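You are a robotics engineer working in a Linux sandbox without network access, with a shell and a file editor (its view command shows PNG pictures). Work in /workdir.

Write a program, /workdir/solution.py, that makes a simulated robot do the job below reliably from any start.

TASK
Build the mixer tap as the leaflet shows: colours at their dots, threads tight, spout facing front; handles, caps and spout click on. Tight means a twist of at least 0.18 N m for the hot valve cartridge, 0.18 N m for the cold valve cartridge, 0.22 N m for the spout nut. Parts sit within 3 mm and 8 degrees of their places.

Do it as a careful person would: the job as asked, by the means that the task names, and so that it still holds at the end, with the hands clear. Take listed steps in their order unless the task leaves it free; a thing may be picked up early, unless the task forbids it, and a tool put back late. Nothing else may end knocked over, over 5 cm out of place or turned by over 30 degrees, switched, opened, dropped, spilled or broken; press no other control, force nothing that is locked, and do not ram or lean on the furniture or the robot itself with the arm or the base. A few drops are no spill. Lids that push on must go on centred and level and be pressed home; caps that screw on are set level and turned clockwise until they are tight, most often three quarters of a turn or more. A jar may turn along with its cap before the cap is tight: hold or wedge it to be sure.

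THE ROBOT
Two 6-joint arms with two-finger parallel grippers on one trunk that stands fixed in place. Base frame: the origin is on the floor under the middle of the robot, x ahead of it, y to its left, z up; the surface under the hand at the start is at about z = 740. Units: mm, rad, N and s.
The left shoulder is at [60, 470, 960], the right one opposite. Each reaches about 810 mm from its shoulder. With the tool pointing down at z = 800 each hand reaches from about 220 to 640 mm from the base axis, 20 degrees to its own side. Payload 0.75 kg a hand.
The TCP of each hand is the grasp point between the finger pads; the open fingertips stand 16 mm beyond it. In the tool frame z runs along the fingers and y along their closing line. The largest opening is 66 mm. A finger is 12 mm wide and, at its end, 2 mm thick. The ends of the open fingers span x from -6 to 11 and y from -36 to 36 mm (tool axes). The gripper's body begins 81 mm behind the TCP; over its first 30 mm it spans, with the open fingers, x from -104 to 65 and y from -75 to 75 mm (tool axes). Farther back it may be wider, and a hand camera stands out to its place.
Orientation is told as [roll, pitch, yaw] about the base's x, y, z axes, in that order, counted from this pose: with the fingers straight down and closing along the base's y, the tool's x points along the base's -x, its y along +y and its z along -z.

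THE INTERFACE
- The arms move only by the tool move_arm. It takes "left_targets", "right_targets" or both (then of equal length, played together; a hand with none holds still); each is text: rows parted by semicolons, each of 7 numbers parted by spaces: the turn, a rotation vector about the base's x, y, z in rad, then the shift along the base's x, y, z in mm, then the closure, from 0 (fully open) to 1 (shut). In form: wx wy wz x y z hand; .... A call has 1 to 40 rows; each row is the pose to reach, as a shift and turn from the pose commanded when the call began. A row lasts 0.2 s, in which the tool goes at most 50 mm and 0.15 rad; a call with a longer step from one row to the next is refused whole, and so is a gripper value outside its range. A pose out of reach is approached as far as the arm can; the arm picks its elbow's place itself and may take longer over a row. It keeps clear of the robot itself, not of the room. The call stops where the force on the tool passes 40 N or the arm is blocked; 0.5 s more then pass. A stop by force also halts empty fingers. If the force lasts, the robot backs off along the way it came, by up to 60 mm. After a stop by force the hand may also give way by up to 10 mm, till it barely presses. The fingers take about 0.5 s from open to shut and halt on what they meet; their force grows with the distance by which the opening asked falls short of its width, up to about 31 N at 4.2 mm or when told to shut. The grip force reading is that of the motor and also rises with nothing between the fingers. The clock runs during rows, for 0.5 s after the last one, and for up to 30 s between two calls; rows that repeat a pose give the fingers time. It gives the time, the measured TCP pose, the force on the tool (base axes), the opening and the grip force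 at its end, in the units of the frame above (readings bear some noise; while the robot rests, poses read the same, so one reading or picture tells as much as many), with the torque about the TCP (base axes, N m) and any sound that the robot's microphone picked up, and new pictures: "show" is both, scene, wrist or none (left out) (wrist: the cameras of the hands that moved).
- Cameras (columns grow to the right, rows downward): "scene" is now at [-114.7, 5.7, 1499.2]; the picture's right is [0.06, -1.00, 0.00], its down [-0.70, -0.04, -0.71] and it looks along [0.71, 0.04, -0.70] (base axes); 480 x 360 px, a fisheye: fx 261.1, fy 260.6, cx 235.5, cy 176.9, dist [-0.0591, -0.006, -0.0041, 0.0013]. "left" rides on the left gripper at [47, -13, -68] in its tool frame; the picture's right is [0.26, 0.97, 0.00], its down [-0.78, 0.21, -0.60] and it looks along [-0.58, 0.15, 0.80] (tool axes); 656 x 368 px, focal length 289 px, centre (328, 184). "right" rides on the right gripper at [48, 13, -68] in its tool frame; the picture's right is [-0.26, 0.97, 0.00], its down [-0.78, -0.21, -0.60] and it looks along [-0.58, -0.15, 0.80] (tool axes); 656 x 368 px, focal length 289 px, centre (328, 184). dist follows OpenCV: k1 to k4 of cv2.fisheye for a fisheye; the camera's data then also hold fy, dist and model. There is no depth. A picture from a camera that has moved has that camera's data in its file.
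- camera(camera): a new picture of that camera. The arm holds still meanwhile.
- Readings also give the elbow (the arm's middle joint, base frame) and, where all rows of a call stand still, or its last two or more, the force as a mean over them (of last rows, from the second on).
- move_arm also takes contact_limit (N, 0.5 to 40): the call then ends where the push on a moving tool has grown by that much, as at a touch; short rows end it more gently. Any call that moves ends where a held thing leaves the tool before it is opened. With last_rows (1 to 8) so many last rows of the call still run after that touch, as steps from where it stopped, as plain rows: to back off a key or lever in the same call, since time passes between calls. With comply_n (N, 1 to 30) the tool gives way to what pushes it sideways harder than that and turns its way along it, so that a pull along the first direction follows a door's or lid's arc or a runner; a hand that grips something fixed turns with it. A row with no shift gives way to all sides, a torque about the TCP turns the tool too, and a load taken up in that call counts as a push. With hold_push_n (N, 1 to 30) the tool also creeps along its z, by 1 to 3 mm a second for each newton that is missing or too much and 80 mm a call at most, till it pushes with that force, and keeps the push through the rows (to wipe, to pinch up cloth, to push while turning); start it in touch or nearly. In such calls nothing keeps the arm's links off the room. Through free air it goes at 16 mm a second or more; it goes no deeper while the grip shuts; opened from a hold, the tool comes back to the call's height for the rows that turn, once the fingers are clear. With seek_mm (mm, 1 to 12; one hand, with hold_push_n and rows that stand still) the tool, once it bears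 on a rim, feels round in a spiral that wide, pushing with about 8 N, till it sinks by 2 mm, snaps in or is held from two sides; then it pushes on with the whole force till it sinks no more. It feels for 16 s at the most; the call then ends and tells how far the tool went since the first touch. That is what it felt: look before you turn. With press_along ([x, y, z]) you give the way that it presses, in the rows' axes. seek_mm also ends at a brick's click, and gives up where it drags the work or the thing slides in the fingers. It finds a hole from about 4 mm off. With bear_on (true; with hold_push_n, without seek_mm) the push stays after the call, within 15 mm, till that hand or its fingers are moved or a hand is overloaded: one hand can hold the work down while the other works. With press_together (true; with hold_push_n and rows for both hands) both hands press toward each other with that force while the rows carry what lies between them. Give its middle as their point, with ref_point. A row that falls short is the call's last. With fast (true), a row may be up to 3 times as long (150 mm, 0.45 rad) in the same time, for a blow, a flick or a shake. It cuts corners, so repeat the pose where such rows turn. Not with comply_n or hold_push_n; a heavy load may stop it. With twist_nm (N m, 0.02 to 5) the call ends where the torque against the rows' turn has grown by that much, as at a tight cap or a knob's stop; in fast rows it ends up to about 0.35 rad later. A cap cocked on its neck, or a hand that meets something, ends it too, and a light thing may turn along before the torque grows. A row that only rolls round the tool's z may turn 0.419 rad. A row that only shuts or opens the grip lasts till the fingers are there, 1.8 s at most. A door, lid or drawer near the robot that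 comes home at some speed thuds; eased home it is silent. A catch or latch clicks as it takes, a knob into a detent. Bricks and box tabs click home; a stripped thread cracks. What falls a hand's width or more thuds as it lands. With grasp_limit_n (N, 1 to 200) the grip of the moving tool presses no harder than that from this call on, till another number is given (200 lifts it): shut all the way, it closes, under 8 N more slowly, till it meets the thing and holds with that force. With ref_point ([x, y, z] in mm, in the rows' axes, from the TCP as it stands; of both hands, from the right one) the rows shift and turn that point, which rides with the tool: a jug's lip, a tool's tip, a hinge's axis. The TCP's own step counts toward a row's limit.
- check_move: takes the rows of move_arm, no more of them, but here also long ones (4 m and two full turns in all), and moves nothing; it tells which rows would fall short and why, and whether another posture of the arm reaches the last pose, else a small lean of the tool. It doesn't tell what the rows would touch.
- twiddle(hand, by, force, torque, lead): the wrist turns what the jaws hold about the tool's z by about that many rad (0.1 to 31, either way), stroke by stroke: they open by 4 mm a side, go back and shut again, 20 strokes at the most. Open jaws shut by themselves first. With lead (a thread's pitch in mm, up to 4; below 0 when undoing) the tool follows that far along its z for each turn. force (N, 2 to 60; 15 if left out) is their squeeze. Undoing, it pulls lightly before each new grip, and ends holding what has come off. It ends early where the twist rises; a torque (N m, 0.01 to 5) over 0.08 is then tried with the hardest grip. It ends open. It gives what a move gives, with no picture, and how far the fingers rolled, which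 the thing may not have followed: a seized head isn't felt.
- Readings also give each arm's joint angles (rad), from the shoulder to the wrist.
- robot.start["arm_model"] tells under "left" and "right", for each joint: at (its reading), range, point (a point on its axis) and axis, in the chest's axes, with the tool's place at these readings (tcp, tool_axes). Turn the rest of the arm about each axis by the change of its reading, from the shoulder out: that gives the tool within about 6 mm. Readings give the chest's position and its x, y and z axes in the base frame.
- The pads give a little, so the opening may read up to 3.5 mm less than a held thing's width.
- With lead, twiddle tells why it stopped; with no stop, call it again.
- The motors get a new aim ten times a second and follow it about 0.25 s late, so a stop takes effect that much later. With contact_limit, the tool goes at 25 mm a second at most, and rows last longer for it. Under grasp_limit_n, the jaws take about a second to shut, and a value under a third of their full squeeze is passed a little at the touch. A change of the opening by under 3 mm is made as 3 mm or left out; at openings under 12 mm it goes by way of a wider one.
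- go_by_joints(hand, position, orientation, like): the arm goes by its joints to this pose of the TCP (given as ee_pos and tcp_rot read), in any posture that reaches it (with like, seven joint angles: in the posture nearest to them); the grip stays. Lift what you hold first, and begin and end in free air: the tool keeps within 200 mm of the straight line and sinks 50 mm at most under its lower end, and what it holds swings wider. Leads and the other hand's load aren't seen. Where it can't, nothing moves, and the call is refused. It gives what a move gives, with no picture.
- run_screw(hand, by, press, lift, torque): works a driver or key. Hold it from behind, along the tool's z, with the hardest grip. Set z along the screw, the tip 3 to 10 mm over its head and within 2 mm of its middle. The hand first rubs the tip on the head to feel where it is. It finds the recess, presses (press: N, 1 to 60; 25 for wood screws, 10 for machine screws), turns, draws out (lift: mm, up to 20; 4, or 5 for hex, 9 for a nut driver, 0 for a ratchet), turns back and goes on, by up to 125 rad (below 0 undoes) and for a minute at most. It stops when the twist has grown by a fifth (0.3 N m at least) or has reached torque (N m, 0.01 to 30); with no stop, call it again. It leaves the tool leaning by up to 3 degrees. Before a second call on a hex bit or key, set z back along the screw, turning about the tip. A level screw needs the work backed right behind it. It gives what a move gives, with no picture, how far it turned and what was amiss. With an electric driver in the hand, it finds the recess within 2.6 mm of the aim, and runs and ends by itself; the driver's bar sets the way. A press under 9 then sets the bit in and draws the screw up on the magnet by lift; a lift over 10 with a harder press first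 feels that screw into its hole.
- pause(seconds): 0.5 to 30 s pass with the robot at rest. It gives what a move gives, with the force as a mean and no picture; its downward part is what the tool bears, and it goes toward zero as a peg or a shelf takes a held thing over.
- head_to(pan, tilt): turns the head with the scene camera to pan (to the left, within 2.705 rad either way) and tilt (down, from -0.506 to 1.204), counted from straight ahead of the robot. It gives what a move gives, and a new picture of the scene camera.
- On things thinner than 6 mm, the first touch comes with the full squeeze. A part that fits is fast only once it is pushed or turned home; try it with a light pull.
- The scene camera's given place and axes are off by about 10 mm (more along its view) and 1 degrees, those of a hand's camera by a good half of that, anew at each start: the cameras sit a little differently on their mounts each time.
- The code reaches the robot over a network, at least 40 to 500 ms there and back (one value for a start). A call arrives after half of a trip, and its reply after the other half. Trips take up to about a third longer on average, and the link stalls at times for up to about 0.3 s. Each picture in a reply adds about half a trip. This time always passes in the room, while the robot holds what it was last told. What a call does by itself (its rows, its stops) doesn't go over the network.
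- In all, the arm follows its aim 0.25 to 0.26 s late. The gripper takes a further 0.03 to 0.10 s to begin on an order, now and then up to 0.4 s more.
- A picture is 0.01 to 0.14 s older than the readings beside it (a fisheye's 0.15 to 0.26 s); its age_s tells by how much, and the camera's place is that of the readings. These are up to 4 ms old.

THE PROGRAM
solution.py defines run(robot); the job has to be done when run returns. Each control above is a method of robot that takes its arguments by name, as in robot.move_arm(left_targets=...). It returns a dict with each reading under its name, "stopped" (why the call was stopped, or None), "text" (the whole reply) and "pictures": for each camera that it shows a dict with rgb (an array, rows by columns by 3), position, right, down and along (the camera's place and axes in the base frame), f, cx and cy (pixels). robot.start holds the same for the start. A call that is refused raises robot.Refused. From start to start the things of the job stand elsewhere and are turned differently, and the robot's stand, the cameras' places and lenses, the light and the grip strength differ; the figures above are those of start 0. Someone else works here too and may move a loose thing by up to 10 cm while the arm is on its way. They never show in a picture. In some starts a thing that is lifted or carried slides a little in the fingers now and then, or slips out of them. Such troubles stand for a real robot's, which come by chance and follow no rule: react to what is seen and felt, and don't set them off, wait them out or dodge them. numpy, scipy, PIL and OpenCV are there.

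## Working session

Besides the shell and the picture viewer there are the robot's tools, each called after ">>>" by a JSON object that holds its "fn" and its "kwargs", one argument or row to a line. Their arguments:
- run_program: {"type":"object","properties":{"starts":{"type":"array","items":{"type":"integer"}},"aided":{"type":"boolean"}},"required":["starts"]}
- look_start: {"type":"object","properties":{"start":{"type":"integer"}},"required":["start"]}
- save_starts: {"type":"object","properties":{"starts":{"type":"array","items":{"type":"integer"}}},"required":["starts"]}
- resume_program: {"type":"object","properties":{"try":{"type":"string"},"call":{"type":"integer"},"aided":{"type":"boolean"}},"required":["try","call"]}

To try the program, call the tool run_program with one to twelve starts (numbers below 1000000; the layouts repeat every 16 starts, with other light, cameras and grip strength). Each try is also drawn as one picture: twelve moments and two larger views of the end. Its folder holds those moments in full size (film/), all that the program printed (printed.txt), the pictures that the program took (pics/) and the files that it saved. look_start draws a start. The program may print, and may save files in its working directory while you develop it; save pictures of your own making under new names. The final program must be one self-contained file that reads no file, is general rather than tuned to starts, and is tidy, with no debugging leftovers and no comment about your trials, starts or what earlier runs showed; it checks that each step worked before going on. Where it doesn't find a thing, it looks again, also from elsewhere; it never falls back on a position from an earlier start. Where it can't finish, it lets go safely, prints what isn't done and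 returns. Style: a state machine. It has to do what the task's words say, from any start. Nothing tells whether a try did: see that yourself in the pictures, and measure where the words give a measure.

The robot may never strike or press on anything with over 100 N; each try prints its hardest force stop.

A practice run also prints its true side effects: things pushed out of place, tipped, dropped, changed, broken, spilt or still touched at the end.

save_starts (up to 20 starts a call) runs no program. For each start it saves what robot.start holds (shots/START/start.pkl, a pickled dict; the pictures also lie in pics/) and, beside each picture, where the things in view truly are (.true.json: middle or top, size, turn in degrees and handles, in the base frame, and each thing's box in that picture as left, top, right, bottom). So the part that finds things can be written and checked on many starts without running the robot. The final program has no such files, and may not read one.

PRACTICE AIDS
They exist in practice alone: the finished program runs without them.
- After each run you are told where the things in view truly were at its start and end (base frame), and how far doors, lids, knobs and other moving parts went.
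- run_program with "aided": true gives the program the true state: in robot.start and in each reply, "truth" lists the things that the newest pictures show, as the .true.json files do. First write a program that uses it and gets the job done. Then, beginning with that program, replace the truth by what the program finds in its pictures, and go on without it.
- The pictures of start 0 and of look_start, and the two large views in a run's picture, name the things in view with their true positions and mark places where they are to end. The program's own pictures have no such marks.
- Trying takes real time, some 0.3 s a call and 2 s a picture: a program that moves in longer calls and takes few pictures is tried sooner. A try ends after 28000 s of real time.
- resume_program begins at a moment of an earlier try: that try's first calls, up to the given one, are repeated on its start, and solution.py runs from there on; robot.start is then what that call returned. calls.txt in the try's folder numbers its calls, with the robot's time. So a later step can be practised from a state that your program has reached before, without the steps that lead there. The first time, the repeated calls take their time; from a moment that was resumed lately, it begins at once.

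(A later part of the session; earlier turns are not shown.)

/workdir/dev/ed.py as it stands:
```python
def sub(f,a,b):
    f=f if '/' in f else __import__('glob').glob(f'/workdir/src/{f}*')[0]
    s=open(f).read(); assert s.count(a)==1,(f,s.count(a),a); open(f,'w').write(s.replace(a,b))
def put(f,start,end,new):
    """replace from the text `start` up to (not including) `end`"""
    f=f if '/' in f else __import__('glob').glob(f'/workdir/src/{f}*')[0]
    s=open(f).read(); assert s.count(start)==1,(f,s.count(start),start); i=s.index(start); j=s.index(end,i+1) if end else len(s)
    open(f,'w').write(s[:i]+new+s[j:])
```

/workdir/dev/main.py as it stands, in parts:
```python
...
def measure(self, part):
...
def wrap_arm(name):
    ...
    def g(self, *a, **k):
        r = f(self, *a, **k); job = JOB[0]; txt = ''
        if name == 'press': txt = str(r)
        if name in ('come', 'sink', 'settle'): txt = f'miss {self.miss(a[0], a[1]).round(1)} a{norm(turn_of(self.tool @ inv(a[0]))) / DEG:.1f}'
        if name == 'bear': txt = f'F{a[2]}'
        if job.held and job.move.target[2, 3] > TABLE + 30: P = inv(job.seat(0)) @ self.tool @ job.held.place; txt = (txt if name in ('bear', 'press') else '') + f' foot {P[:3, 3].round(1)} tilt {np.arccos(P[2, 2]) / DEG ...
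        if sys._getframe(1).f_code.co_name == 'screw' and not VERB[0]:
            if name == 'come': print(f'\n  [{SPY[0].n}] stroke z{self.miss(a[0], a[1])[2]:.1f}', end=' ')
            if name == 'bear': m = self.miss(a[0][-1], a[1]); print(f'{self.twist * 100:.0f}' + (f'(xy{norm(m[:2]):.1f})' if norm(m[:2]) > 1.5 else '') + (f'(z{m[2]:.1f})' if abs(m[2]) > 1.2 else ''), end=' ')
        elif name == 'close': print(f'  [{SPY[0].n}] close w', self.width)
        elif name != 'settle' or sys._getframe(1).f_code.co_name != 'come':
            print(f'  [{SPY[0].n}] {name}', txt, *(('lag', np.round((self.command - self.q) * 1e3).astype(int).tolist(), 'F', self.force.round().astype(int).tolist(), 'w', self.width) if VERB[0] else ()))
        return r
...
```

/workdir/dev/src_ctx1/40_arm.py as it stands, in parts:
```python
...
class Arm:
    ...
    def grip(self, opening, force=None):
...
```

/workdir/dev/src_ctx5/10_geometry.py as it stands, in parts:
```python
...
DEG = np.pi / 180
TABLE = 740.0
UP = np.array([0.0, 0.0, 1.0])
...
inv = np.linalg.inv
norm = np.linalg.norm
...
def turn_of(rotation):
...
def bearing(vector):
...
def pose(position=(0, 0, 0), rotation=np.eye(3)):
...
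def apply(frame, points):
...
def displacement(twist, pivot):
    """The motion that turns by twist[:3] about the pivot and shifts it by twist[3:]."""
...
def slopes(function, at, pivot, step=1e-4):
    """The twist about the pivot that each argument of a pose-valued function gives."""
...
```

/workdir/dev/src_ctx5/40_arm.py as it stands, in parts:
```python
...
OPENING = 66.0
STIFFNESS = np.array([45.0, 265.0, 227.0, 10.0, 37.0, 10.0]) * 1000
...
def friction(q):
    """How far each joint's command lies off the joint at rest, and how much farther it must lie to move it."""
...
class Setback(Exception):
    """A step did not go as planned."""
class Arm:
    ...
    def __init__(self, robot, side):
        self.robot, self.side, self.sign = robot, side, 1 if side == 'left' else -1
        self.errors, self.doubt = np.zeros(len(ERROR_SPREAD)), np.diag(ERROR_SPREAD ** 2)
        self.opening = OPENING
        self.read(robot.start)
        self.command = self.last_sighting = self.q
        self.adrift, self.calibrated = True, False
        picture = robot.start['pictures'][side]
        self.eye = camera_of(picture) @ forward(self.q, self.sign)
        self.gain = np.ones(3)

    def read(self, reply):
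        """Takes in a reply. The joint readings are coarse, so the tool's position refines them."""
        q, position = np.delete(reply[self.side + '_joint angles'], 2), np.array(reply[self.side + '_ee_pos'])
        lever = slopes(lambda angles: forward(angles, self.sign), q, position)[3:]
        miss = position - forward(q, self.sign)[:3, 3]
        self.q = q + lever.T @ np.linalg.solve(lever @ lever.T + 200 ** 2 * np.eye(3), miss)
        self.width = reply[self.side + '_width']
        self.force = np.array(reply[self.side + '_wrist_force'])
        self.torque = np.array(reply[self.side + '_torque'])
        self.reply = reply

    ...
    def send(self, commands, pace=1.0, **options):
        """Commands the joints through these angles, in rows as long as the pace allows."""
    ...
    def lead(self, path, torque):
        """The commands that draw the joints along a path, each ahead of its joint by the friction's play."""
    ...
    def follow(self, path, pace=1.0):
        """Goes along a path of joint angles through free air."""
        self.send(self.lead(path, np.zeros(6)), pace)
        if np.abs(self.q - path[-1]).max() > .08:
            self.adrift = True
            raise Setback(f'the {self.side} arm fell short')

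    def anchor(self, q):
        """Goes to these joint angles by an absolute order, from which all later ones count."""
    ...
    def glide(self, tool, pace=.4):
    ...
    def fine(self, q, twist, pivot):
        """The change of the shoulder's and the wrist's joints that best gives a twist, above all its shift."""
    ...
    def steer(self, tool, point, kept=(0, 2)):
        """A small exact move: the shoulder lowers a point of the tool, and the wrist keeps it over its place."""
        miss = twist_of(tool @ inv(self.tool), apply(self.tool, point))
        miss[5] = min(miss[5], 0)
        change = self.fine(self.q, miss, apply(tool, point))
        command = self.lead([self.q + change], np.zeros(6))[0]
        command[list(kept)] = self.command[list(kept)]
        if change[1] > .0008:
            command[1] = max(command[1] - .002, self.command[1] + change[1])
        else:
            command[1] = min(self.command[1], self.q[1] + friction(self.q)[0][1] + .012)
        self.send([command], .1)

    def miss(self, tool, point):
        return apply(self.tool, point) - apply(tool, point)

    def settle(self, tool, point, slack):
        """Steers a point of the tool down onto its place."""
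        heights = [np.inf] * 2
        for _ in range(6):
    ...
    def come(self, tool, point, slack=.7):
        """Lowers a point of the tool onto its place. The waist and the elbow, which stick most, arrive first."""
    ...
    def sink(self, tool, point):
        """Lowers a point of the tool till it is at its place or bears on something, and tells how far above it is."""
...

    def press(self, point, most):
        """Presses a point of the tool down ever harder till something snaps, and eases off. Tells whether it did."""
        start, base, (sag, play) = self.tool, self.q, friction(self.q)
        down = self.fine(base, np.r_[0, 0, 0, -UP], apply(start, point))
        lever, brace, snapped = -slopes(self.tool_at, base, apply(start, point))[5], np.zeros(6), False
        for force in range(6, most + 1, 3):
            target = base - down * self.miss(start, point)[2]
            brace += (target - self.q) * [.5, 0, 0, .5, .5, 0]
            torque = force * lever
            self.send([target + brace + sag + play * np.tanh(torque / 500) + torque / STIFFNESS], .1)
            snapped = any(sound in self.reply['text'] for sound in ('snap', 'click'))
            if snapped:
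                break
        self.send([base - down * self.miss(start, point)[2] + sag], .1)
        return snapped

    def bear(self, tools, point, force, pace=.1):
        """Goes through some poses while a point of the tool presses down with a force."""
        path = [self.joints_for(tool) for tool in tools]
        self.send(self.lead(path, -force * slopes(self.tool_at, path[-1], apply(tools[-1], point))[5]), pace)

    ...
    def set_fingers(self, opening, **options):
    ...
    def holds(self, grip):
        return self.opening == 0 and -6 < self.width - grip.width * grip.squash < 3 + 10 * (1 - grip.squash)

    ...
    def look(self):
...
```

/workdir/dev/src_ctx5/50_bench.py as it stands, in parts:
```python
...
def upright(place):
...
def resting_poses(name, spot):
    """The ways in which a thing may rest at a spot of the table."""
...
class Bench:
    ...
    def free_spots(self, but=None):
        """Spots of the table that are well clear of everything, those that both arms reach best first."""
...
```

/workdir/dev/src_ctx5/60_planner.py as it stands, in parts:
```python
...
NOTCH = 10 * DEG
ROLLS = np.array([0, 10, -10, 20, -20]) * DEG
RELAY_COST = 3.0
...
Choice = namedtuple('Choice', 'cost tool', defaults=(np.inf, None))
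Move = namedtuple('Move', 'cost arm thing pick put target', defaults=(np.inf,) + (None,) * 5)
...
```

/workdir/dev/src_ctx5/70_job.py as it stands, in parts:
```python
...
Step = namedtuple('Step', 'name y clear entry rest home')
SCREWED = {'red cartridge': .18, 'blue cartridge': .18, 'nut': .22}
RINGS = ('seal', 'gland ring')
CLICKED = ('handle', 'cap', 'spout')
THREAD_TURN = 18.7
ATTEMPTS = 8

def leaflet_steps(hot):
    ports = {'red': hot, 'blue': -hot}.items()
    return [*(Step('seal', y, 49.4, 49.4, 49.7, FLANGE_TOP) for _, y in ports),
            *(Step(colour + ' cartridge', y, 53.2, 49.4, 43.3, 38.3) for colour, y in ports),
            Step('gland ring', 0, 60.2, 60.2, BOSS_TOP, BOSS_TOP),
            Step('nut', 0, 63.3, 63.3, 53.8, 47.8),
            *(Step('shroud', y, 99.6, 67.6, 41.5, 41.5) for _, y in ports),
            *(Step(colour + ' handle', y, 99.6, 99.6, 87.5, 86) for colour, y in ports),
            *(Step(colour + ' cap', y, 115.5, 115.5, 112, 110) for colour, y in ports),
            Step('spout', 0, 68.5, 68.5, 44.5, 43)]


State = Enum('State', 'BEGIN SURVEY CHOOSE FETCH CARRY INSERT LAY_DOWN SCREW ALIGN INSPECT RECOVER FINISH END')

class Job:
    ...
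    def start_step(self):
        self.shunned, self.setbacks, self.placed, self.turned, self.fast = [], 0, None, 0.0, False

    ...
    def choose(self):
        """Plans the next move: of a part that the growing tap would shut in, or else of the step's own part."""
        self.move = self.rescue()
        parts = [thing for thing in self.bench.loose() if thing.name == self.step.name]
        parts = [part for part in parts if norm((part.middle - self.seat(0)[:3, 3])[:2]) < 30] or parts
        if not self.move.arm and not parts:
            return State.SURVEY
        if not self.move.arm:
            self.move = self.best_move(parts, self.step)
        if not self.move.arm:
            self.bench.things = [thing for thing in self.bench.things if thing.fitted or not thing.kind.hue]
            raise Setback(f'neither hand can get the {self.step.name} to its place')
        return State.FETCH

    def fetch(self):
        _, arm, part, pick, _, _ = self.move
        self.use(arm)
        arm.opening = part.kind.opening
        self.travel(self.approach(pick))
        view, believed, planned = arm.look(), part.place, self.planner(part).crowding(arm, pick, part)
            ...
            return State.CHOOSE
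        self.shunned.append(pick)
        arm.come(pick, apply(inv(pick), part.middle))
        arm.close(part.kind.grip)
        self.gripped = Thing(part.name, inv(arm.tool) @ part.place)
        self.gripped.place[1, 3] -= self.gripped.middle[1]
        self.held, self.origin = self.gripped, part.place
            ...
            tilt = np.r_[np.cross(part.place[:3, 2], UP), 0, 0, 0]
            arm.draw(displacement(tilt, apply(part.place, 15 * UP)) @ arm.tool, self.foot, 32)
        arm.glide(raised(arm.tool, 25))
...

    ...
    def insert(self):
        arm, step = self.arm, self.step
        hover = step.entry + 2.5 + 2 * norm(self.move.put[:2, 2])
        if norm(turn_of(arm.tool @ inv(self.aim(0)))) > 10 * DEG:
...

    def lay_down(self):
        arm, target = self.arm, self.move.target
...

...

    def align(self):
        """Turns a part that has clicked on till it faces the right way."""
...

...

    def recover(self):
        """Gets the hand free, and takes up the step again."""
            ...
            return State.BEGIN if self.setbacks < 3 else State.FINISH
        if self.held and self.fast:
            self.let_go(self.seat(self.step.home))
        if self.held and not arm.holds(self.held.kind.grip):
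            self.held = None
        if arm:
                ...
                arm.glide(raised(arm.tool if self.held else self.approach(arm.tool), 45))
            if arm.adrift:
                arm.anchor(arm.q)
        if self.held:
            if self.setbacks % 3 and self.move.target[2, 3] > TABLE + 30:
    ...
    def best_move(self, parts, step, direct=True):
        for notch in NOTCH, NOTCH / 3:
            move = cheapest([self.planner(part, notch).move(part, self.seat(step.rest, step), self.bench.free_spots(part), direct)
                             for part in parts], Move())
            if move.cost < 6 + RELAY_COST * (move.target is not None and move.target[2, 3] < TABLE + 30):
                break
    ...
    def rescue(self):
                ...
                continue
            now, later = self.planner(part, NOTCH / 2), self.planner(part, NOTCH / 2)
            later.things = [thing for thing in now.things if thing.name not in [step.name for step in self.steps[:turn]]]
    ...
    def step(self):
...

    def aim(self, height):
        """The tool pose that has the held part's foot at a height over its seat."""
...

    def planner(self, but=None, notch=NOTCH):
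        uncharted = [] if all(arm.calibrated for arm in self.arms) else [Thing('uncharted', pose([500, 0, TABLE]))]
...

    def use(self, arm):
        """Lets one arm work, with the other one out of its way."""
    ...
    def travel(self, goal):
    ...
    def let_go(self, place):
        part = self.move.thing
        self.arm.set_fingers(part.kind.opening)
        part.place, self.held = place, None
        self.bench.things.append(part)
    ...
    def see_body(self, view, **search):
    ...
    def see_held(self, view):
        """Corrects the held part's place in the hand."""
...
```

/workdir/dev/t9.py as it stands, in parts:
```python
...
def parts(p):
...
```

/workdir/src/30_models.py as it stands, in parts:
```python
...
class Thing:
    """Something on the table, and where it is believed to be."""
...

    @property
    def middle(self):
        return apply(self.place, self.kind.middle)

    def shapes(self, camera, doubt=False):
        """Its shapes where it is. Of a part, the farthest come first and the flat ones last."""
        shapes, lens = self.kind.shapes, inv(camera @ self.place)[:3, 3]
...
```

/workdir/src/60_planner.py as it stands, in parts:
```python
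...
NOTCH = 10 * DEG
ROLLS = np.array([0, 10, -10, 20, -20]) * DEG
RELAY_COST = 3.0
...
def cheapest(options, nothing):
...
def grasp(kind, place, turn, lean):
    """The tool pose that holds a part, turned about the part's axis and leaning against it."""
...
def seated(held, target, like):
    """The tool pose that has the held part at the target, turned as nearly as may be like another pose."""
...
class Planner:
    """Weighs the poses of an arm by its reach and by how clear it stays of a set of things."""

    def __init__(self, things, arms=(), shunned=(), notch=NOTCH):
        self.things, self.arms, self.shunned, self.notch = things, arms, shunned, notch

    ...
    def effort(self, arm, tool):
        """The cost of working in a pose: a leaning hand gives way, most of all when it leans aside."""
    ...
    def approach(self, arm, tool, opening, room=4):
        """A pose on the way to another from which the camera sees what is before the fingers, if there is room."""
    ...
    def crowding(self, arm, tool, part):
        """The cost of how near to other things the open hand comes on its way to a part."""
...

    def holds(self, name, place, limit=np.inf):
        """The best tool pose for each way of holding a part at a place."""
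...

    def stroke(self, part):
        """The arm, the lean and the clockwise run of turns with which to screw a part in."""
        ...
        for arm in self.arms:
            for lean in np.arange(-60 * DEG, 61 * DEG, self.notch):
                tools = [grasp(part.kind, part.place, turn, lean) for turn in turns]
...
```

```bash
cd /workdir; pkill -f dev/plan.py; cat > /tmp/e.py <<'E'
exec(open('/workdir/dev/ed.py').read())
# ---- arm
sub('40',"""        self.opening = OPENING
        self.read(robot.start)
""","""        self.opening, self.trim, self.snapped = OPENING, np.zeros(6), False
        self.read(robot.start)
""")
sub('40',"""        self.force = np.array(reply[self.side + '_wrist_force'])
        self.torque = np.array(reply[self.side + '_torque'])
""","""        self.force = np.array(reply[self.side + '_wrist_force'])
        self.snapped |= any(sound in reply.get('text', '') for sound in ('snap', 'click'))
""")
sub('40',"""        self.send(self.lead(path, np.zeros(6)), pace)
        if np.abs""","""        self.trim = np.zeros(6)
        self.send(self.lead(path, np.zeros(6)), pace)
        if np.abs""")
sub('40',"""        command = self.lead([self.q + change], np.zeros(6))[0]
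""","""        target = self.q + change
        command = self.lead([target], np.zeros(6))[0] + self.trim
""")
sub('40',"""        self.send([command], .1)

    def miss""","""        self.send([command], .1)
        self.trim[3:] = np.clip(self.trim[3:] + .4 * (target - self.q)[3:], -.015, .015)

    def relax(self):
        \"\"\"Stops pressing on anything.\"\"\"
        self.send([self.q + friction(self.q)[0]], .1)

    def miss""")
put('40',"    def press(self","    def bear(",'''    def press(self, point, most):
        """Presses a point of the tool down ever harder till something snaps. The elbow is left to its friction."""
        start, base, (sag, play) = self.tool, self.q, friction(self.q)
        down = self.fine(base, np.r_[0, 0, 0, -UP], apply(start, point))
        lever, brace = -slopes(self.tool_at, base, apply(start, point))[5], np.zeros(6)
        for force in range(6, most + 1, 3):
            if self.snapped:
                break
            target = base - down * self.miss(start, point)[2]
            brace += (target - self.q) * [.5, 0, 0, .5, .5, 0]
            torque = force * lever
            self.send([target + brace + sag + play * np.tanh(torque / 500) * [1, 1, -.2, 1, 1, 1] + torque / STIFFNESS], .1)

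''')
sub('40',"return self.opening == 0 and -6 < self.width - grip.width * grip.squash < 3 + 10 * (1 - grip.squash)",
 "return self.opening == 0 and grip.width * grip.squash - 6 < self.width < grip.width + 3")
# ---- planner
sub('60',"ROLLS = np.array([0, 10, -10, 20, -20]) * DEG","ROLLS = np.array([0, 10, -10, 20, -20, 27, -27, 33, -33]) * DEG")
sub('60',"def __init__(self, things, arms=(), shunned=(), notch=NOTCH):\n        self.things, self.arms, self.shunned, self.notch = things, arms, shunned, notch",
 "def __init__(self, things, arms=(), shunned=()):\n        self.things, self.arms, self.shunned = things, arms, shunned")
put('60',"    def holds(self","    def stroke(",'''    def stances(self, spacing):
        """Each arm with each lean, in degrees."""
        return list(product(self.arms, range(-140, 141, spacing)))

    def holds(self, name, place, stances, limit=np.inf):
        """The best tool pose for each way of holding a part at a place."""
        part, found = Thing(name, place), {}
        period = 2 * np.pi / part.kind.symmetry
        for arm, lean in stances:
            if upright(place):
                firsts = [period / 2] if part.kind.symmetry == 4 else np.arange(0, period - 1e-6, NOTCH)
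                groups = [first + np.arange(0, 2 * np.pi - 1e-6, period) for first in firsts if abs(lean) <= 80]
            else:
                groups = [bearing(-place[2, :3] * np.sign(lean)) + ROLLS] if abs(lean) >= 40 else []
            for group, turns in enumerate(groups):
                tools = [grasp(part.kind, place, turn, lean * DEG) for turn in turns]
                floors = [self.effort(arm, tool) + 12 * tool[2, 1] ** 2 + self.distrust(tool) for tool in tools]
                choice = self.best(tools, floors, lambda tool: self.crowding(arm, tool, part), limit)
                if choice.tool is not None:
                    found[arm, lean, group] = choice
        return found

    def distrust(self, tool):
        """The cost of a pose like those in which something went wrong."""
        return 1.5 * sum(norm(turn_of(tool @ inv(other))) < .3 for other in self.shunned)

    def ease(self, thing):
        """The cost of the best way to take hold of a part."""
        return cheapest(self.holds(thing.name, thing.place, self.stances(5), 9).values(), Choice()).cost

    def move(self, thing, target, spots, spacing, direct):
        """The cheapest move of a part to the target, or else to a spot from which it gets there more easily."""
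        def join(picks, puts, place):
            return cheapest([Move(picks[way].cost + puts[way].cost, way[0], thing, picks[way].tool, puts[way].tool, place)
                             for way in picks if way in puts], Move())

        here, there = (self.holds(thing.name, place, self.stances(spacing)) for place in (thing.place, target))
        least = RELAY_COST + sum(cheapest(holds.values(), Choice()).cost for holds in (here, there))
        best = join(here, there, target) if direct else Move()
        likely = {way[:2]: None for holds, arm in product((here, there), self.arms)
                  for way in sorted((way for way in holds if way[0] is arm), key=lambda way: holds[way].cost)[:4]}
        for place in [place for spot in spots for place in resting_poses(thing.name, spot)]:
            if best.cost > least:
                between = self.holds(thing.name, place, likely, min(best.cost - least, 4))
                first = join(here, between, place)
                best = cheapest([first._replace(cost=first.cost + join(between, there, target).cost + RELAY_COST)], best)
        return best

    def pinch(self, part, direction):
        """The arm and the pose with which to close the fingers on an upright part along about that direction."""
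        skews = np.array([0, 15, -15, 30, -30, 180, 195, 165, 210, 150]) * DEG
        turns, moves = bearing(direction @ part.place[:3, :3]) + np.pi / 2 + skews, []
        for arm, lean in product(self.arms, np.arange(-5, 6) * NOTCH):
            tools = [grasp(part.kind, part.place, turn, lean) for turn in turns]
            floors = [self.effort(arm, tool) + 6 * np.sin(skew) ** 2 for tool, skew in zip(tools, skews)]
            cost, tool = self.best(tools, floors, lambda tool: self.crowding(arm, tool, part))
            moves.append(Move(cost, arm, part, tool))
        return cheapest(moves, Move())

''')
sub('60',"for lean in np.arange(-60 * DEG, 61 * DEG, self.notch):","for lean in np.arange(-6, 7) * NOTCH:")
# ---- job
sub('70',"SCREW ALIGN INSPECT","SCREW NUDGE ALIGN INSPECT")
sub('70',"""            self.move = self.best_move(parts, self.step)
""","""            astray = parts[0].name in RINGS and parts[0].middle[2] > TABLE + 30
            self.move = self.best_move(parts, self.step, direct=not astray)
""")
sub('70',"        self.shunned.append(pick)\n","")
put('70',"        hover = step.entry + 2.5","    def lay_down(",'''        hover, arm.snapped = step.entry + 2.5 + 2 * norm(self.move.put[:2, 2]), False
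        if norm(turn_of(arm.tool @ inv(self.aim(0)))) > 10 * DEG:
            self.travel(self.aim(step.clear + 22))
        arm.come(self.aim(hover + 4), self.tip, 1)
        view = arm.look()
        self.see_held(view)
        self.see_body(view, reach=0)
        arm.sink(self.aim(hover + 3), self.tip)
        arm.settle(self.aim(hover), self.tip, .5)
        if arm.sink(self.aim(step.rest), self.tip) > max(3.5, (step.entry - step.rest) / 2):
            raise Setback(f'the {step.name} does not go in')
        if step.name.endswith(CLICKED):
            arm.press(self.tip, 33)
            if not arm.snapped:
                raise Setback(f'the {step.name} does not click')
        return State.RELEASE

    def release(self):
        self.placed, self.turned, self.fast = self.move.thing, 0.0, self.step.name.endswith(CLICKED)
        self.let_go(self.seat(self.step.rest if self.step.name in SCREWED else self.step.home))
        return State.INSPECT

''')
sub('70',"INSERT LAY_DOWN","INSERT RELEASE LAY_DOWN")
put('70',"    def align(self)","    def recover(",'''    def nudge(self):
        """Centres a ring that hangs on its collar, by a light pinch that takes in the round seat under it."""
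        ring, seat = self.placed, Thing(self.step.name, self.seat(self.step.home - 4))
        _, arm, _, tool, _, _ = self.planner(ring).pinch(seat, ring.middle - seat.middle)
        if not arm:
            raise Setback(f'neither hand can centre the {ring.name}')
        self.use(arm)
        arm.opening = ring.kind.opening + 4
        self.travel(self.approach(tool))
        self.see_body(arm.look())
        arm.come(tool, apply(inv(tool), seat.middle))
        arm.set_fingers(0, grasp_limit_n=6)
        arm.set_fingers(ring.kind.opening + 4)
        ring.place = self.seat(self.step.home)
        arm.glide(self.approach(arm.tool))
        return State.INSPECT

    def align(self):
        """Turns a part that has clicked on till it faces the right way."""
        self.arm.bear([seated(self.held, self.seat(self.step.home), self.arm.tool)], self.tip, 0)
        return State.RELEASE

    def inspect(self):
        """Checks that the part sits where it was put."""
        part = self.placed
        error = self.measure(part)
        if error is None and not self.fast:
            self.placed = None
            self.bench.things.remove(part)
            raise Setback(f'the {part.name} is not on the tap')
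        if error is not None:
            aside, above, found = norm(error[3:5]), error[5], displacement(error, part.middle) @ part.place
            amiss = aside > 1.1 or above > 1.3 if part.name in RINGS else max(aside, abs(above)) > 3
            if (amiss or norm(error[:2]) > 6 * DEG) and not self.fast:
                part.place, self.fixes = found, self.fixes + 1
                if part.name in RINGS and aside < 6 and self.fixes % 3:
                    return State.NUDGE
                self.placed = None
                raise Setback(f'the {part.name} does not sit on the tap')
            if abs(error[2]) > 4 * DEG and self.fixes < 3:
                part.place, self.fixes = found, self.fixes + 1
                return State.CHOOSE
        if part.name in SCREWED and not self.fast:
            return State.SCREW
        part.fitted = True
        self.steps.pop(0)
        self.start_step()
        return State.CHOOSE if self.steps else State.FINISH

''')
sub('70',"self.shunned, self.setbacks, self.placed, self.turned, self.fast = [], 0, None, 0.0, False","self.shunned, self.setbacks, self.fixes, self.placed, self.turned, self.fast = [], 0, 0, None, 0.0, False")
put('70',"        if self.held and self.fast:\n            self.let_go","        if self.held and not arm.holds",'''        if self.move and self.move.arm:
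            self.shunned.append(self.move.put if self.held else self.move.pick)
        if self.held and (self.fast or arm.snapped and self.step.name.endswith(CLICKED)):
            self.release()
''')
sub('70',"""            if arm.adrift:
                arm.anchor(arm.q)
""","""            for each in self.arms if arm.adrift else ():
                each.anchor(each.q)
""")
sub('70',"""        self.gripped = Thing(part.name, inv(arm.tool) @ part.place)
""","""        self.gripped, arm.snapped = Thing(part.name, inv(arm.tool) @ part.place), False
""")
sub('70',"hover, arm.snapped = step.entry + 2.5 + 2 * norm(self.move.put[:2, 2]), False","hover = step.entry + 2.5 + 2 * norm(self.move.put[:2, 2])")
sub('70',"@ arm.tool, self.foot, 32)","@ arm.tool, self.tip, 32)")
put('70',"    @property\n    def foot","    def aim(",'''    @property
    def tip(self):
        """The point of the held part that has to find its way: its foot, or the hole in a shroud's top."""
        return apply(self.held.place, UP * (38 if self.held.name == 'shroud' else 0))

''')
sub('70',"Step('shroud', y, 99.6, 67.6, 41.5, 41.5)","Step('shroud', y, 99.6, 63.5, 41.5, 41.5)")
put('70',"        for notch in NOTCH, NOTCH / 3:","            if move.cost < 6",'''        for spacing in 10, 4:
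            move = cheapest([self.planner(part).move(part, self.seat(step.rest, step), self.bench.free_spots(part),
                                                     spacing, direct) for part in parts], Move())
''')
sub('70',"now, later = self.planner(part, NOTCH / 2), self.planner(part, NOTCH / 2)","now, later = self.planner(part), self.planner(part)")
put('70',"    def planner(self","    def use(",'''    def planner(self, but=None):
        uncharted = [] if all(arm.calibrated for arm in self.arms) else [Thing('uncharted', pose([500, 0, TABLE]))]
        return Planner([thing for thing in self.bench.things if thing is not but] + uncharted, self.arms, self.shunned)

''')
sub('70',"""        part = self.move.thing
        self.arm.set_fingers""","""        part = self.move.thing
        self.arm.relax()
        self.arm.set_fingers""")
sub('70',"ATTEMPTS = 8","ATTEMPTS = 12")
E
python3 /tmp/e.py; sed -i "s/if name == 'press': txt = str(r)/if name == 'press': txt = str(self.snapped)/" dev/main.py; (timeout 550 python3 dev/plan.py 15 14 3 5 4 6 2 0 > /tmp/p1.txt 2>&1 &) ; timeout 550 python3 dev/plan.py 1 7 8 9 10 11 12 13; cat /tmp/p1.txt
```

```text
1 blue cartridge:FAIL[269.  85.] redhan:3R 42s
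7 red cartridge:MISSING blucar:7 40s
8  40s
9 shr:3R 30s
10 redcar:10R redcar:5(8s) glarin:5 50s
11  43s
12 redcar:5 blue cartridge:FAIL[650. 320.] glarin:7 blucap:5 51s
13 stroke nut:7x5 blucap:7 37s
15 blue cartridge:FAIL[557.  28.] stroke nut:6x7 blucap:5 36s
14 blue cartridge:FAIL[567.  11.] glarin:4R redhan:3R 36s
3 blucar:11R!(11s) redcar:11R redcar:5 43s
5 blucap:8R!(8s) blue cartridge:FAIL[650. 148.] gland ring:FAIL[576.  27.] 38s
4 redcar:6 blucar:7R bluhan:10R spo:6 43s
6 sea:4R red cap:FAIL[606. -28.] 80s
2 redcap:6R!(8s) blucar:7 nut:5 blucap:6 48s
```

```bash
cd /workdir; wc -l src/*.py; cat src/60_planner.py
```

```text
  134 src/10_geometry.py
  279 src/20_vision.py
  216 src/30_models.py
  284 src/40_arm.py
  175 src/50_bench.py
  214 src/60_planner.py
  458 src/70_job.py
 1760 total
# ---------------------------------------------------------------- choosing arms, grips and ways

NOTCH = 10 * DEG
ROLLS = np.array([0, 10, -10, 20, -20, 27, -27, 33, -33]) * DEG
RELAY_COST = 3.0
NO_LOAD = np.zeros((0, 3))
TRUNK = Thing('trunk', pose())

Choice = namedtuple('Choice', 'cost tool', defaults=(np.inf, None))
Move = namedtuple('Move', 'cost arm thing pick put target', defaults=(np.inf,) + (None,) * 5)
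Stroke = namedtuple('Stroke', 'cost arm lean turns', defaults=(np.inf, None, 0, ()))


def cheapest(options, nothing):
    return min([nothing, *options], key=lambda option: option.cost)


def grasp(kind, place, turn, lean):
    """The tool pose that holds a part, turned about the part's axis and leaning against it."""
    axes = place[:3, :3] @ attitude(turn, lean)
    depth = kind.grip.depth if upright(place) else 6 - 8 * abs(axes[2, 1])
    return pose(apply(place, kind.middle) - axes @ pad_point(axes, depth), axes)


def peering(arm, tool):
    """A pose like another from which the camera looks well down: the hand dips, and the wrist rises in its place."""
    dip = ry(max(0, np.arccos(-(tool @ inv(arm.eye))[2, 2]) - 60 * DEG))
    dipped = tool @ pose(HAND * (dip @ UP - UP), dip)
    return raised(dipped, tool[2, 3] - dipped[2, 3])


def yaw_between(kind, place, target):
    """The turn about its axis that takes a part from the target to a place, and the share that is no symmetry."""
    axes = target[:3, :3].T @ place[:3, :3]
    turn = np.arctan2(axes[1, 0] - axes[0, 1], axes[0, 0] + axes[1, 1])
    return turn, 0.0 if kind.symmetry == ROUND else wrap(turn, 2 * np.pi / kind.symmetry)


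def seated(held, target, like):
    """The tool pose that has the held part at the target, turned as nearly as may be like another pose."""
    turn, excess = yaw_between(held.kind, like @ held.place, target)
    return target @ pose(rotation=rz(turn - excess)) @ inv(held.place)


class Planner:
    """Weighs the poses of an arm by its reach and by how clear it stays of a set of things."""

    def __init__(self, things, arms=(), shunned=()):
        self.things, self.arms, self.shunned = things, arms, shunned

    def gaps(self, points, limit):
        """The gaps between some points and each thing that comes within a limit of them."""
        gaps = [limit]
        for thing in self.things:
            near = points[((points - thing.middle) ** 2).sum(1) < (thing.kind.extent + limit) ** 2]
            if len(near):
                gaps.append(thing.distance(near).min())
        return np.minimum(gaps, limit)

    def clearance(self, arm, q, opening, load=NO_LOAD):
        """The least gap that the gripper, the forearm and what is held leave."""
        gripper = np.vstack([HOUSING, fingers(opening), load])
        points = apply(arm.tool_at(q), np.vstack([gripper, forearm(q, arm.sign)]))
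        gap, read = min(self.gaps(points, 25).min(), points[:len(HOUSING), 2].min() - TABLE), forward(q, arm.sign)
        return gap if read[0, 3] > 460 else min(gap, TRUNK.distance(apply(read, gripper)).min())

    @staticmethod
    def strain(arm, tool):
        """The cost of a pose for the arm itself: a stretched elbow and a straight wrist steer badly."""
        if norm(tool[:3, 3] - HAND * tool[:3, 2] - shoulder(arm.sign)) > 650:
            return np.inf
        q = arm.joints_for(tool)
        bend = q[2] - ELBOW_OFFSET
        if bend < .3 or (q < JOINT_LOW + JOINT_MARGIN).any() or (q > JOINT_HIGH - JOINT_MARGIN).any():
            return np.inf
        return 8 * max(0, .9 - bend) ** 2 + 6 * max(0, .8 - q[4]) ** 2 + .1 * q[3] ** 2 + .03 * q[5] ** 2

    def effort(self, arm, tool):
        """The cost of working in a pose: a leaning hand gives way, most of all when it leans aside."""
        leaning = tool[:3, 2] @ rz(arm.radial(tool[:3, 3]))
        return self.strain(arm, tool) + 1.5 * leaning[0] ** 2 + 4 * leaning[1] ** 2

    def approach(self, arm, tool, opening, room=4):
        """A pose on the way to another from which the camera sees what is before the fingers, if there is room."""
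        for back, up in (38, 12), (25, 25), (12, 38), (60, 10):
            start = raised(tool @ pose(-back * UP), up)
            if all(self.clearance(arm, arm.joints_for(raised(start, height)), opening) > room for height in (0, 30, 60, 90)):
                return start
        return None

    def crowding(self, arm, tool, part):
        """The cost of how near to other things the open hand comes on its way to a part."""
        opening = part.kind.opening
        bulk = apply(tool, np.vstack([HOUSING, forearm(arm.joints_for(tool), arm.sign)]))
        tips = apply(tool, fingers(opening))
        wide, narrow = np.r_[self.gaps(bulk, 20), min(bulk[:, 2].min() - TABLE, 20)], self.gaps(tips, 9)
        if min(wide.min() - 4, narrow.min() - 1.5, part.distance(bulk).min() - 3, part.distance(tips).min() - 2) < 0:
            return np.inf
        start = Planner(self.things + [part]).approach(arm, tool, opening)
        if start is None or any(self.clearance(arm, arm.joints_for(raised(tool, up)), opening) < 3 for up in (0, 25, 60)):
            return np.inf
        return 8 * ((1 - wide / 20) ** 2).sum() + 8 * ((1 - narrow / 9) ** 2).sum() + self.strain(arm, start) / 4

    @staticmethod
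    def best(tools, floors, surcharge, limit=np.inf):
        """The cheapest of some poses, whose costs are their floors and a surcharge that is slow to reckon."""
        choice = Choice()
        for index in np.argsort(floors):
            if floors[index] >= min(choice.cost, limit):
                break
            choice = cheapest([Choice(floors[index] + surcharge(tools[index]), tools[index])], choice)
        return choice

    def vantage(self, arm, target, distance, swing=0.0):
        """A pose from which the camera sees the target from about above, swung that far from straight ahead."""
        tools, floors = [], []
        for turn in range(-40, 41, 20):
            for lean in range(-10, 51, 10):
                tools.append(arm.viewpoint(target, arm.radial(target) + swing + turn * DEG, lean * DEG, distance))
                floors.append(self.strain(arm, tools[-1]) + 2 * (turn / 40) ** 2 + (lean / 20) ** 2)
        return self.best(tools, floors, lambda tool: 0 if self.clearance(arm, arm.joints_for(tool), OPENING) > 20 else np.inf)

    def stances(self, spacing):
        """Each arm with each lean, in degrees."""
        return list(product(self.arms, range(-140, 141, spacing)))

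    def holds(self, name, place, stances, limit=np.inf):
        """The best tool pose for each way of holding a part at a place."""
        part, found = Thing(name, place), {}
        period = 2 * np.pi / part.kind.symmetry
        for arm, lean in stances:
            if upright(place):
                firsts = [period / 2] if part.kind.symmetry == 4 else np.arange(0, period - 1e-6, NOTCH)
                groups = [first + np.arange(0, 2 * np.pi - 1e-6, period) for first in firsts if abs(lean) <= 80]
            else:
                groups = [bearing(-place[2, :3] * np.sign(lean)) + ROLLS] if abs(lean) >= 40 else []
            for group, turns in enumerate(groups):
                tools = [grasp(part.kind, place, turn, lean * DEG) for turn in turns]
                floors = [self.effort(arm, tool) + 12 * tool[2, 1] ** 2 + self.distrust(tool) for tool in tools]
                choice = self.best(tools, floors, lambda tool: self.crowding(arm, tool, part), limit)
                if choice.tool is not None:
                    found[arm, lean, group] = choice
        return found

    def distrust(self, tool):
        """The cost of a pose like those in which something went wrong."""
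        return 1.5 * sum(norm(turn_of(tool @ inv(other))) < .3 for other in self.shunned)

    def ease(self, thing):
        """The cost of the best way to take hold of a part."""
        return cheapest(self.holds(thing.name, thing.place, self.stances(5), 9).values(), Choice()).cost

    def move(self, thing, target, spots, spacing, direct):
        """The cheapest move of a part to the target, or else to a spot from which it gets there more easily."""
        def join(picks, puts, place):
            return cheapest([Move(picks[way].cost + puts[way].cost, way[0], thing, picks[way].tool, puts[way].tool, place)
                             for way in picks if way in puts], Move())

        here, there = (self.holds(thing.name, place, self.stances(spacing)) for place in (thing.place, target))
        least = RELAY_COST + sum(cheapest(holds.values(), Choice()).cost for holds in (here, there))
        best = join(here, there, target) if direct else Move()
        likely = {way[:2]: None for holds, arm in product((here, there), self.arms)
                  for way in sorted((way for way in holds if way[0] is arm), key=lambda way: holds[way].cost)[:4]}
        for place in [place for spot in spots for place in resting_poses(thing.name, spot)]:
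            if best.cost > least:
                between = self.holds(thing.name, place, likely, min(best.cost - least, 4))
                first = join(here, between, place)
                best = cheapest([first._replace(cost=first.cost + join(between, there, target).cost + RELAY_COST)], best)
        return best

    def pinch(self, part, direction):
        """The arm and the pose with which to close the fingers on an upright part along about that direction."""
        skews = np.array([0, 15, -15, 30, -30, 180, 195, 165, 210, 150]) * DEG
        turns, moves = bearing(direction @ part.place[:3, :3]) + np.pi / 2 + skews, []
        for arm, lean in product(self.arms, np.arange(-5, 6) * NOTCH):
            tools = [grasp(part.kind, part.place, turn, lean) for turn in turns]
            floors = [self.effort(arm, tool) + 6 * np.sin(skew) ** 2 for tool, skew in zip(tools, skews)]
            cost, tool = self.best(tools, floors, lambda tool: self.crowding(arm, tool, part))
            moves.append(Move(cost, arm, part, tool))
        return cheapest(moves, Move())

    def stroke(self, part):
        """The arm, the lean and the clockwise run of turns with which to screw a part in."""
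        turns, strokes = -NOTCH * np.arange(36), []
        for arm in self.arms:
            for lean in np.arange(-6, 7) * NOTCH:
                tools = [grasp(part.kind, part.place, turn, lean) for turn in turns]
                costs = [self.effort(arm, tool) for tool in tools]
                costs = np.tile([cost + self.crowding(arm, tool, part) if cost < 6 else np.inf
                                 for cost, tool in zip(costs, tools)], 2)
                for first in range(36):
                    for count in range(2, 19, 2):
                        run = costs[first:first + count + 1]
                        strokes.append(Stroke(run.mean() + run.max() / 2 + 20 / count, arm, lean,
                                              turns[first] - NOTCH * np.arange(count + 1)))
        return cheapest(strokes, Stroke())

    def way(self, arm, goal, load=NO_LOAD):
        """Joint angles along a way to a pose: up, across at the least height that keeps clear, and down."""
        start, ways = arm.tool, []
        low = max(start[2, 3], goal[2, 3])
        for height in low + np.array([0, 25, 50, 80, 120, 170, 230]):
            up = arm.line(raised(start, height - start[2, 3]))
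            down = arm.line(raised(goal, height - goal[2, 3]), goal)[::-1] + [arm.joints_for(goal)]
            across = list(np.linspace(up[-1], down[0], 3 + int(np.abs(down[0] - up[-1]).max() / .04)))
            gap = min(self.clearance(arm, q, max(arm.opening, arm.width), load) for q in across)
            sag = min(arm.tool_at(q)[2, 3] for q in across) - min(height, TABLE + 45)
            ways.append((min(gap, 20 + sag), up + down))
            if ways[-1][0] >= 18:
                break
        gap, path = max(ways, key=lambda way: way[0])
        if gap < 4:
            raise Setback(f'the {arm.side} arm has no clear way')
        return path
```

```bash
cd /workdir; cat src/10_geometry.py; cat dev/plan.py; cat dev/b.sh
```

```text
"""Builds the mixer tap with two arms, guided by the hand cameras.

Lengths are in mm, angles in rad, and poses are 4 x 4 matrices in the base frame.
"""
import copy
from collections import namedtuple
from enum import Enum
from itertools import product

import cv2
import numpy as np
from scipy.spatial.transform import Rotation

# ---------------------------------------------------------------- geometry

DEG = np.pi / 180
TABLE = 740.0
UP = np.array([0.0, 0.0, 1.0])
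FINGERS_DOWN = np.diag([-1.0, 1.0, -1.0])
inv = np.linalg.inv
norm = np.linalg.norm


def rx(a):
    c, s = np.cos(a), np.sin(a)
    return np.array([[1, 0, 0], [0, c, -s], [0, s, c]])


def ry(a):
    c, s = np.cos(a), np.sin(a)
    return np.array([[c, 0, s], [0, 1, 0], [-s, 0, c]])


def rz(a):
    c, s = np.cos(a), np.sin(a)
    return np.array([[c, -s, 0], [s, c, 0], [0, 0, 1]])


def turn_of(rotation):
    return Rotation.from_matrix(rotation[:3, :3]).as_rotvec()


def turn_by(vector):
    return cv2.Rodrigues(np.array(vector, float))[0]


def wrap(angle, period=2 * np.pi):
    return (angle + period / 2) % period - period / 2


def bearing(vector):
    return np.arctan2(vector[1], vector[0])


def pose(position=(0, 0, 0), rotation=np.eye(3)):
    result = np.eye(4)
    result[:3, :3], result[:3, 3] = rotation, position
    return result


def apply(frame, points):
    return np.asarray(points) @ frame[:3, :3].T + frame[:3, 3]


def raised(frame, height):
    return pose(UP * height) @ frame


def displacement(twist, pivot):
    """The motion that turns by twist[:3] about the pivot and shifts it by twist[3:]."""
    rotation = turn_by(twist[:3])
    return pose(pivot + twist[3:] - rotation @ pivot, rotation)


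def twist_of(motion, pivot):
    return np.r_[turn_of(motion), apply(motion, pivot) - pivot]


def spread(degrees, millimetres):
    """The covariance of a twist with these standard deviations."""
    return np.diag(np.r_[np.ones(3) * degrees * DEG, np.ones(3) * millimetres] ** 2)


def attitude(heading, lean):
    """The tool's axes when the camera faces the heading and the fingers lean that way."""
    return rz(heading) @ ry(-lean) @ FINGERS_DOWN


# ---------------------------------------------------------------- kinematics

UPPER_ARM, FOREARM, HAND, ELBOW_OFFSET = 305.84, 300.04, 199.73, 0.19597
LONGEST = 600.0
JOINT_LOW = np.array([-2.9, -1.7, 0.1, -2.9, 0.2, -3.0])
JOINT_HIGH = np.array([2.9, 1.22, 3.0, 2.9, 2.15, 3.0])
JOINT_MARGIN = np.array([.06, .02, .06, .06, .06, .06])


def shoulder(sign):
    return np.array([60.0, 470.0 * sign, 960.0])


def forward(q, sign):
    waist, upper, fore = rz(-sign * q[0]), q[1] + ELBOW_OFFSET, q[1] + q[2]
    wrist = waist @ [UPPER_ARM * np.sin(upper) + FOREARM * np.sin(fore), 0,
                     UPPER_ARM * np.cos(upper) + FOREARM * np.cos(fore)]
    axes = waist @ ry(fore) @ rz(-sign * q[3]) @ ry(q[4]) @ rz(-sign * q[5])
    return pose(shoulder(sign) + wrist + HAND * axes[:, 2], axes)


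def forearm(q, sign):
    """Points along the underside of the forearm, in the tool's frame."""
    towards_elbow = (rz(sign * q[5]) @ ry(-q[4]) @ rz(sign * q[3])) @ -UP
    return np.outer(np.arange(30, FOREARM, 20), towards_elbow) - HAND * UP - 45 * forward(q, sign)[2, :3]


def inverse(tool, sign):
    """The joint angles for a tool pose; beyond its reach the arm is stretched towards it."""
    wrist = tool[:3, 3] - HAND * tool[:3, 2] - shoulder(sign)
    length = np.clip(norm(wrist), 50, LONGEST)
    azimuth, slope = bearing(wrist), np.arctan2(norm(wrist[:2]), wrist[2])
    upper = slope - np.arccos((UPPER_ARM ** 2 + length ** 2 - FOREARM ** 2) / (2 * UPPER_ARM * length))
    fore = slope + np.arccos((FOREARM ** 2 + length ** 2 - UPPER_ARM ** 2) / (2 * FOREARM * length))
    rest = (rz(azimuth) @ ry(fore)).T @ tool[:3, :3]
    return np.array([-sign * azimuth, upper - ELBOW_OFFSET, fore - upper + ELBOW_OFFSET,
                     -sign * bearing(rest[:, 2]), np.arccos(np.clip(rest[2, 2], -1, 1)),
                     -sign * np.arctan2(rest[2, 1], -rest[2, 0])])


def slopes(function, at, pivot, step=1e-4):
    """The twist about the pivot that each argument of a pose-valued function gives."""
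    back = inv(function(at))
    return np.array([twist_of(function(at + d) @ back, pivot) for d in step * np.eye(len(at))]).T / step


exec(open('/workdir/dev/core.py').read())
RUNS={0:'036_start0',1:'035_start1',2:'037_start2',3:'037_start3',4:'035_start4',6:'036_start6',7:'036_start7',13:'036_start13',**{k:f'038_start{k}' for k in (5,8,9,10,11,12,14,15)}}
def world(k):
    run=RUNS[k]
    for s in states(run):
        job,st=load_state(run,s)
        if st in('choose','fetch'): break
    job.start_step(); job.origin=None; [setattr(t,'handy',False) for t in job.bench.things]; return job
def simulate(job,out):
    while job.steps:
        t0=time.time()
        if not [t for t in job.bench.loose() if t.name==job.step.name]: out.append(f'{job.step.name}:MISSING'); job.steps.pop(0); continue
        things=list(job.bench.things)
        try: job.choose()
        except Setback as e:
            job.bench.things=things; p=[t for t in job.bench.loose() if t.name==job.step.name][0]; out.append(f'{job.step.name}:FAIL{p.middle[:2].round()}'); p.place=job.seat(job.step.home); p.fitted=True; job.steps.pop(0); continue
        m=job.move; relay=m.target[2,3]<770; short=''.join(w[:3] for w in m.thing.name.split())
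        if VERBOSE: print(f'{m.thing.name:15s} {m.arm.side:5s} {m.cost:5.1f} at {m.thing.middle[:2].round()} pick {hl(m.pick)} r{m.pick[2,1]:.2f} put {hl(m.put)}', ('RELAY',m.target[:2,3].round()) if relay else '', round(time.time()-t0,1))
        if m.cost>4.5 or relay: out.append(f"{short}:{m.cost:.0f}{'R'*int(relay)}{'!'*(m.thing.name!=job.step.name)}"+(f'({time.time()-t0:.0f}s)' if time.time()-t0>8 else ''))
        m.thing.place=m.target
        if relay: continue
        if m.thing.name in SCREWED and STROKES:
            k=job.planner(m.thing).stroke(m.thing)
            if k.cost>6: out.append(f'stroke {short}:{k.cost:.0f}x{len(k.turns)}')
        m.thing.place=job.seat(job.step.home); m.thing.fitted=True; job.steps.pop(0)
STROKES=True
if __name__=='__main__':
    VERBOSE='-v' in sys.argv
    for k in [int(a) for a in sys.argv[1:] if a.isdigit()]:
        out=[]; t=time.time(); simulate(world(k),out); print(k,' '.join(out),f'{time.time()-t:.0f}s',flush=True)
#!/bin/bash
# usage: b.sh [run n] ; extra python in dev/extra.py
cd /workdir; if [ -n "$1" ]; then echo "RESUME = ('$1', $2)" > /tmp/res.py; else echo "RESUME = None" > /tmp/res.py; fi
touch dev/extra.py; dev/build.sh dev/debug.py /tmp/res.py dev/main.py dev/extra.py
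```

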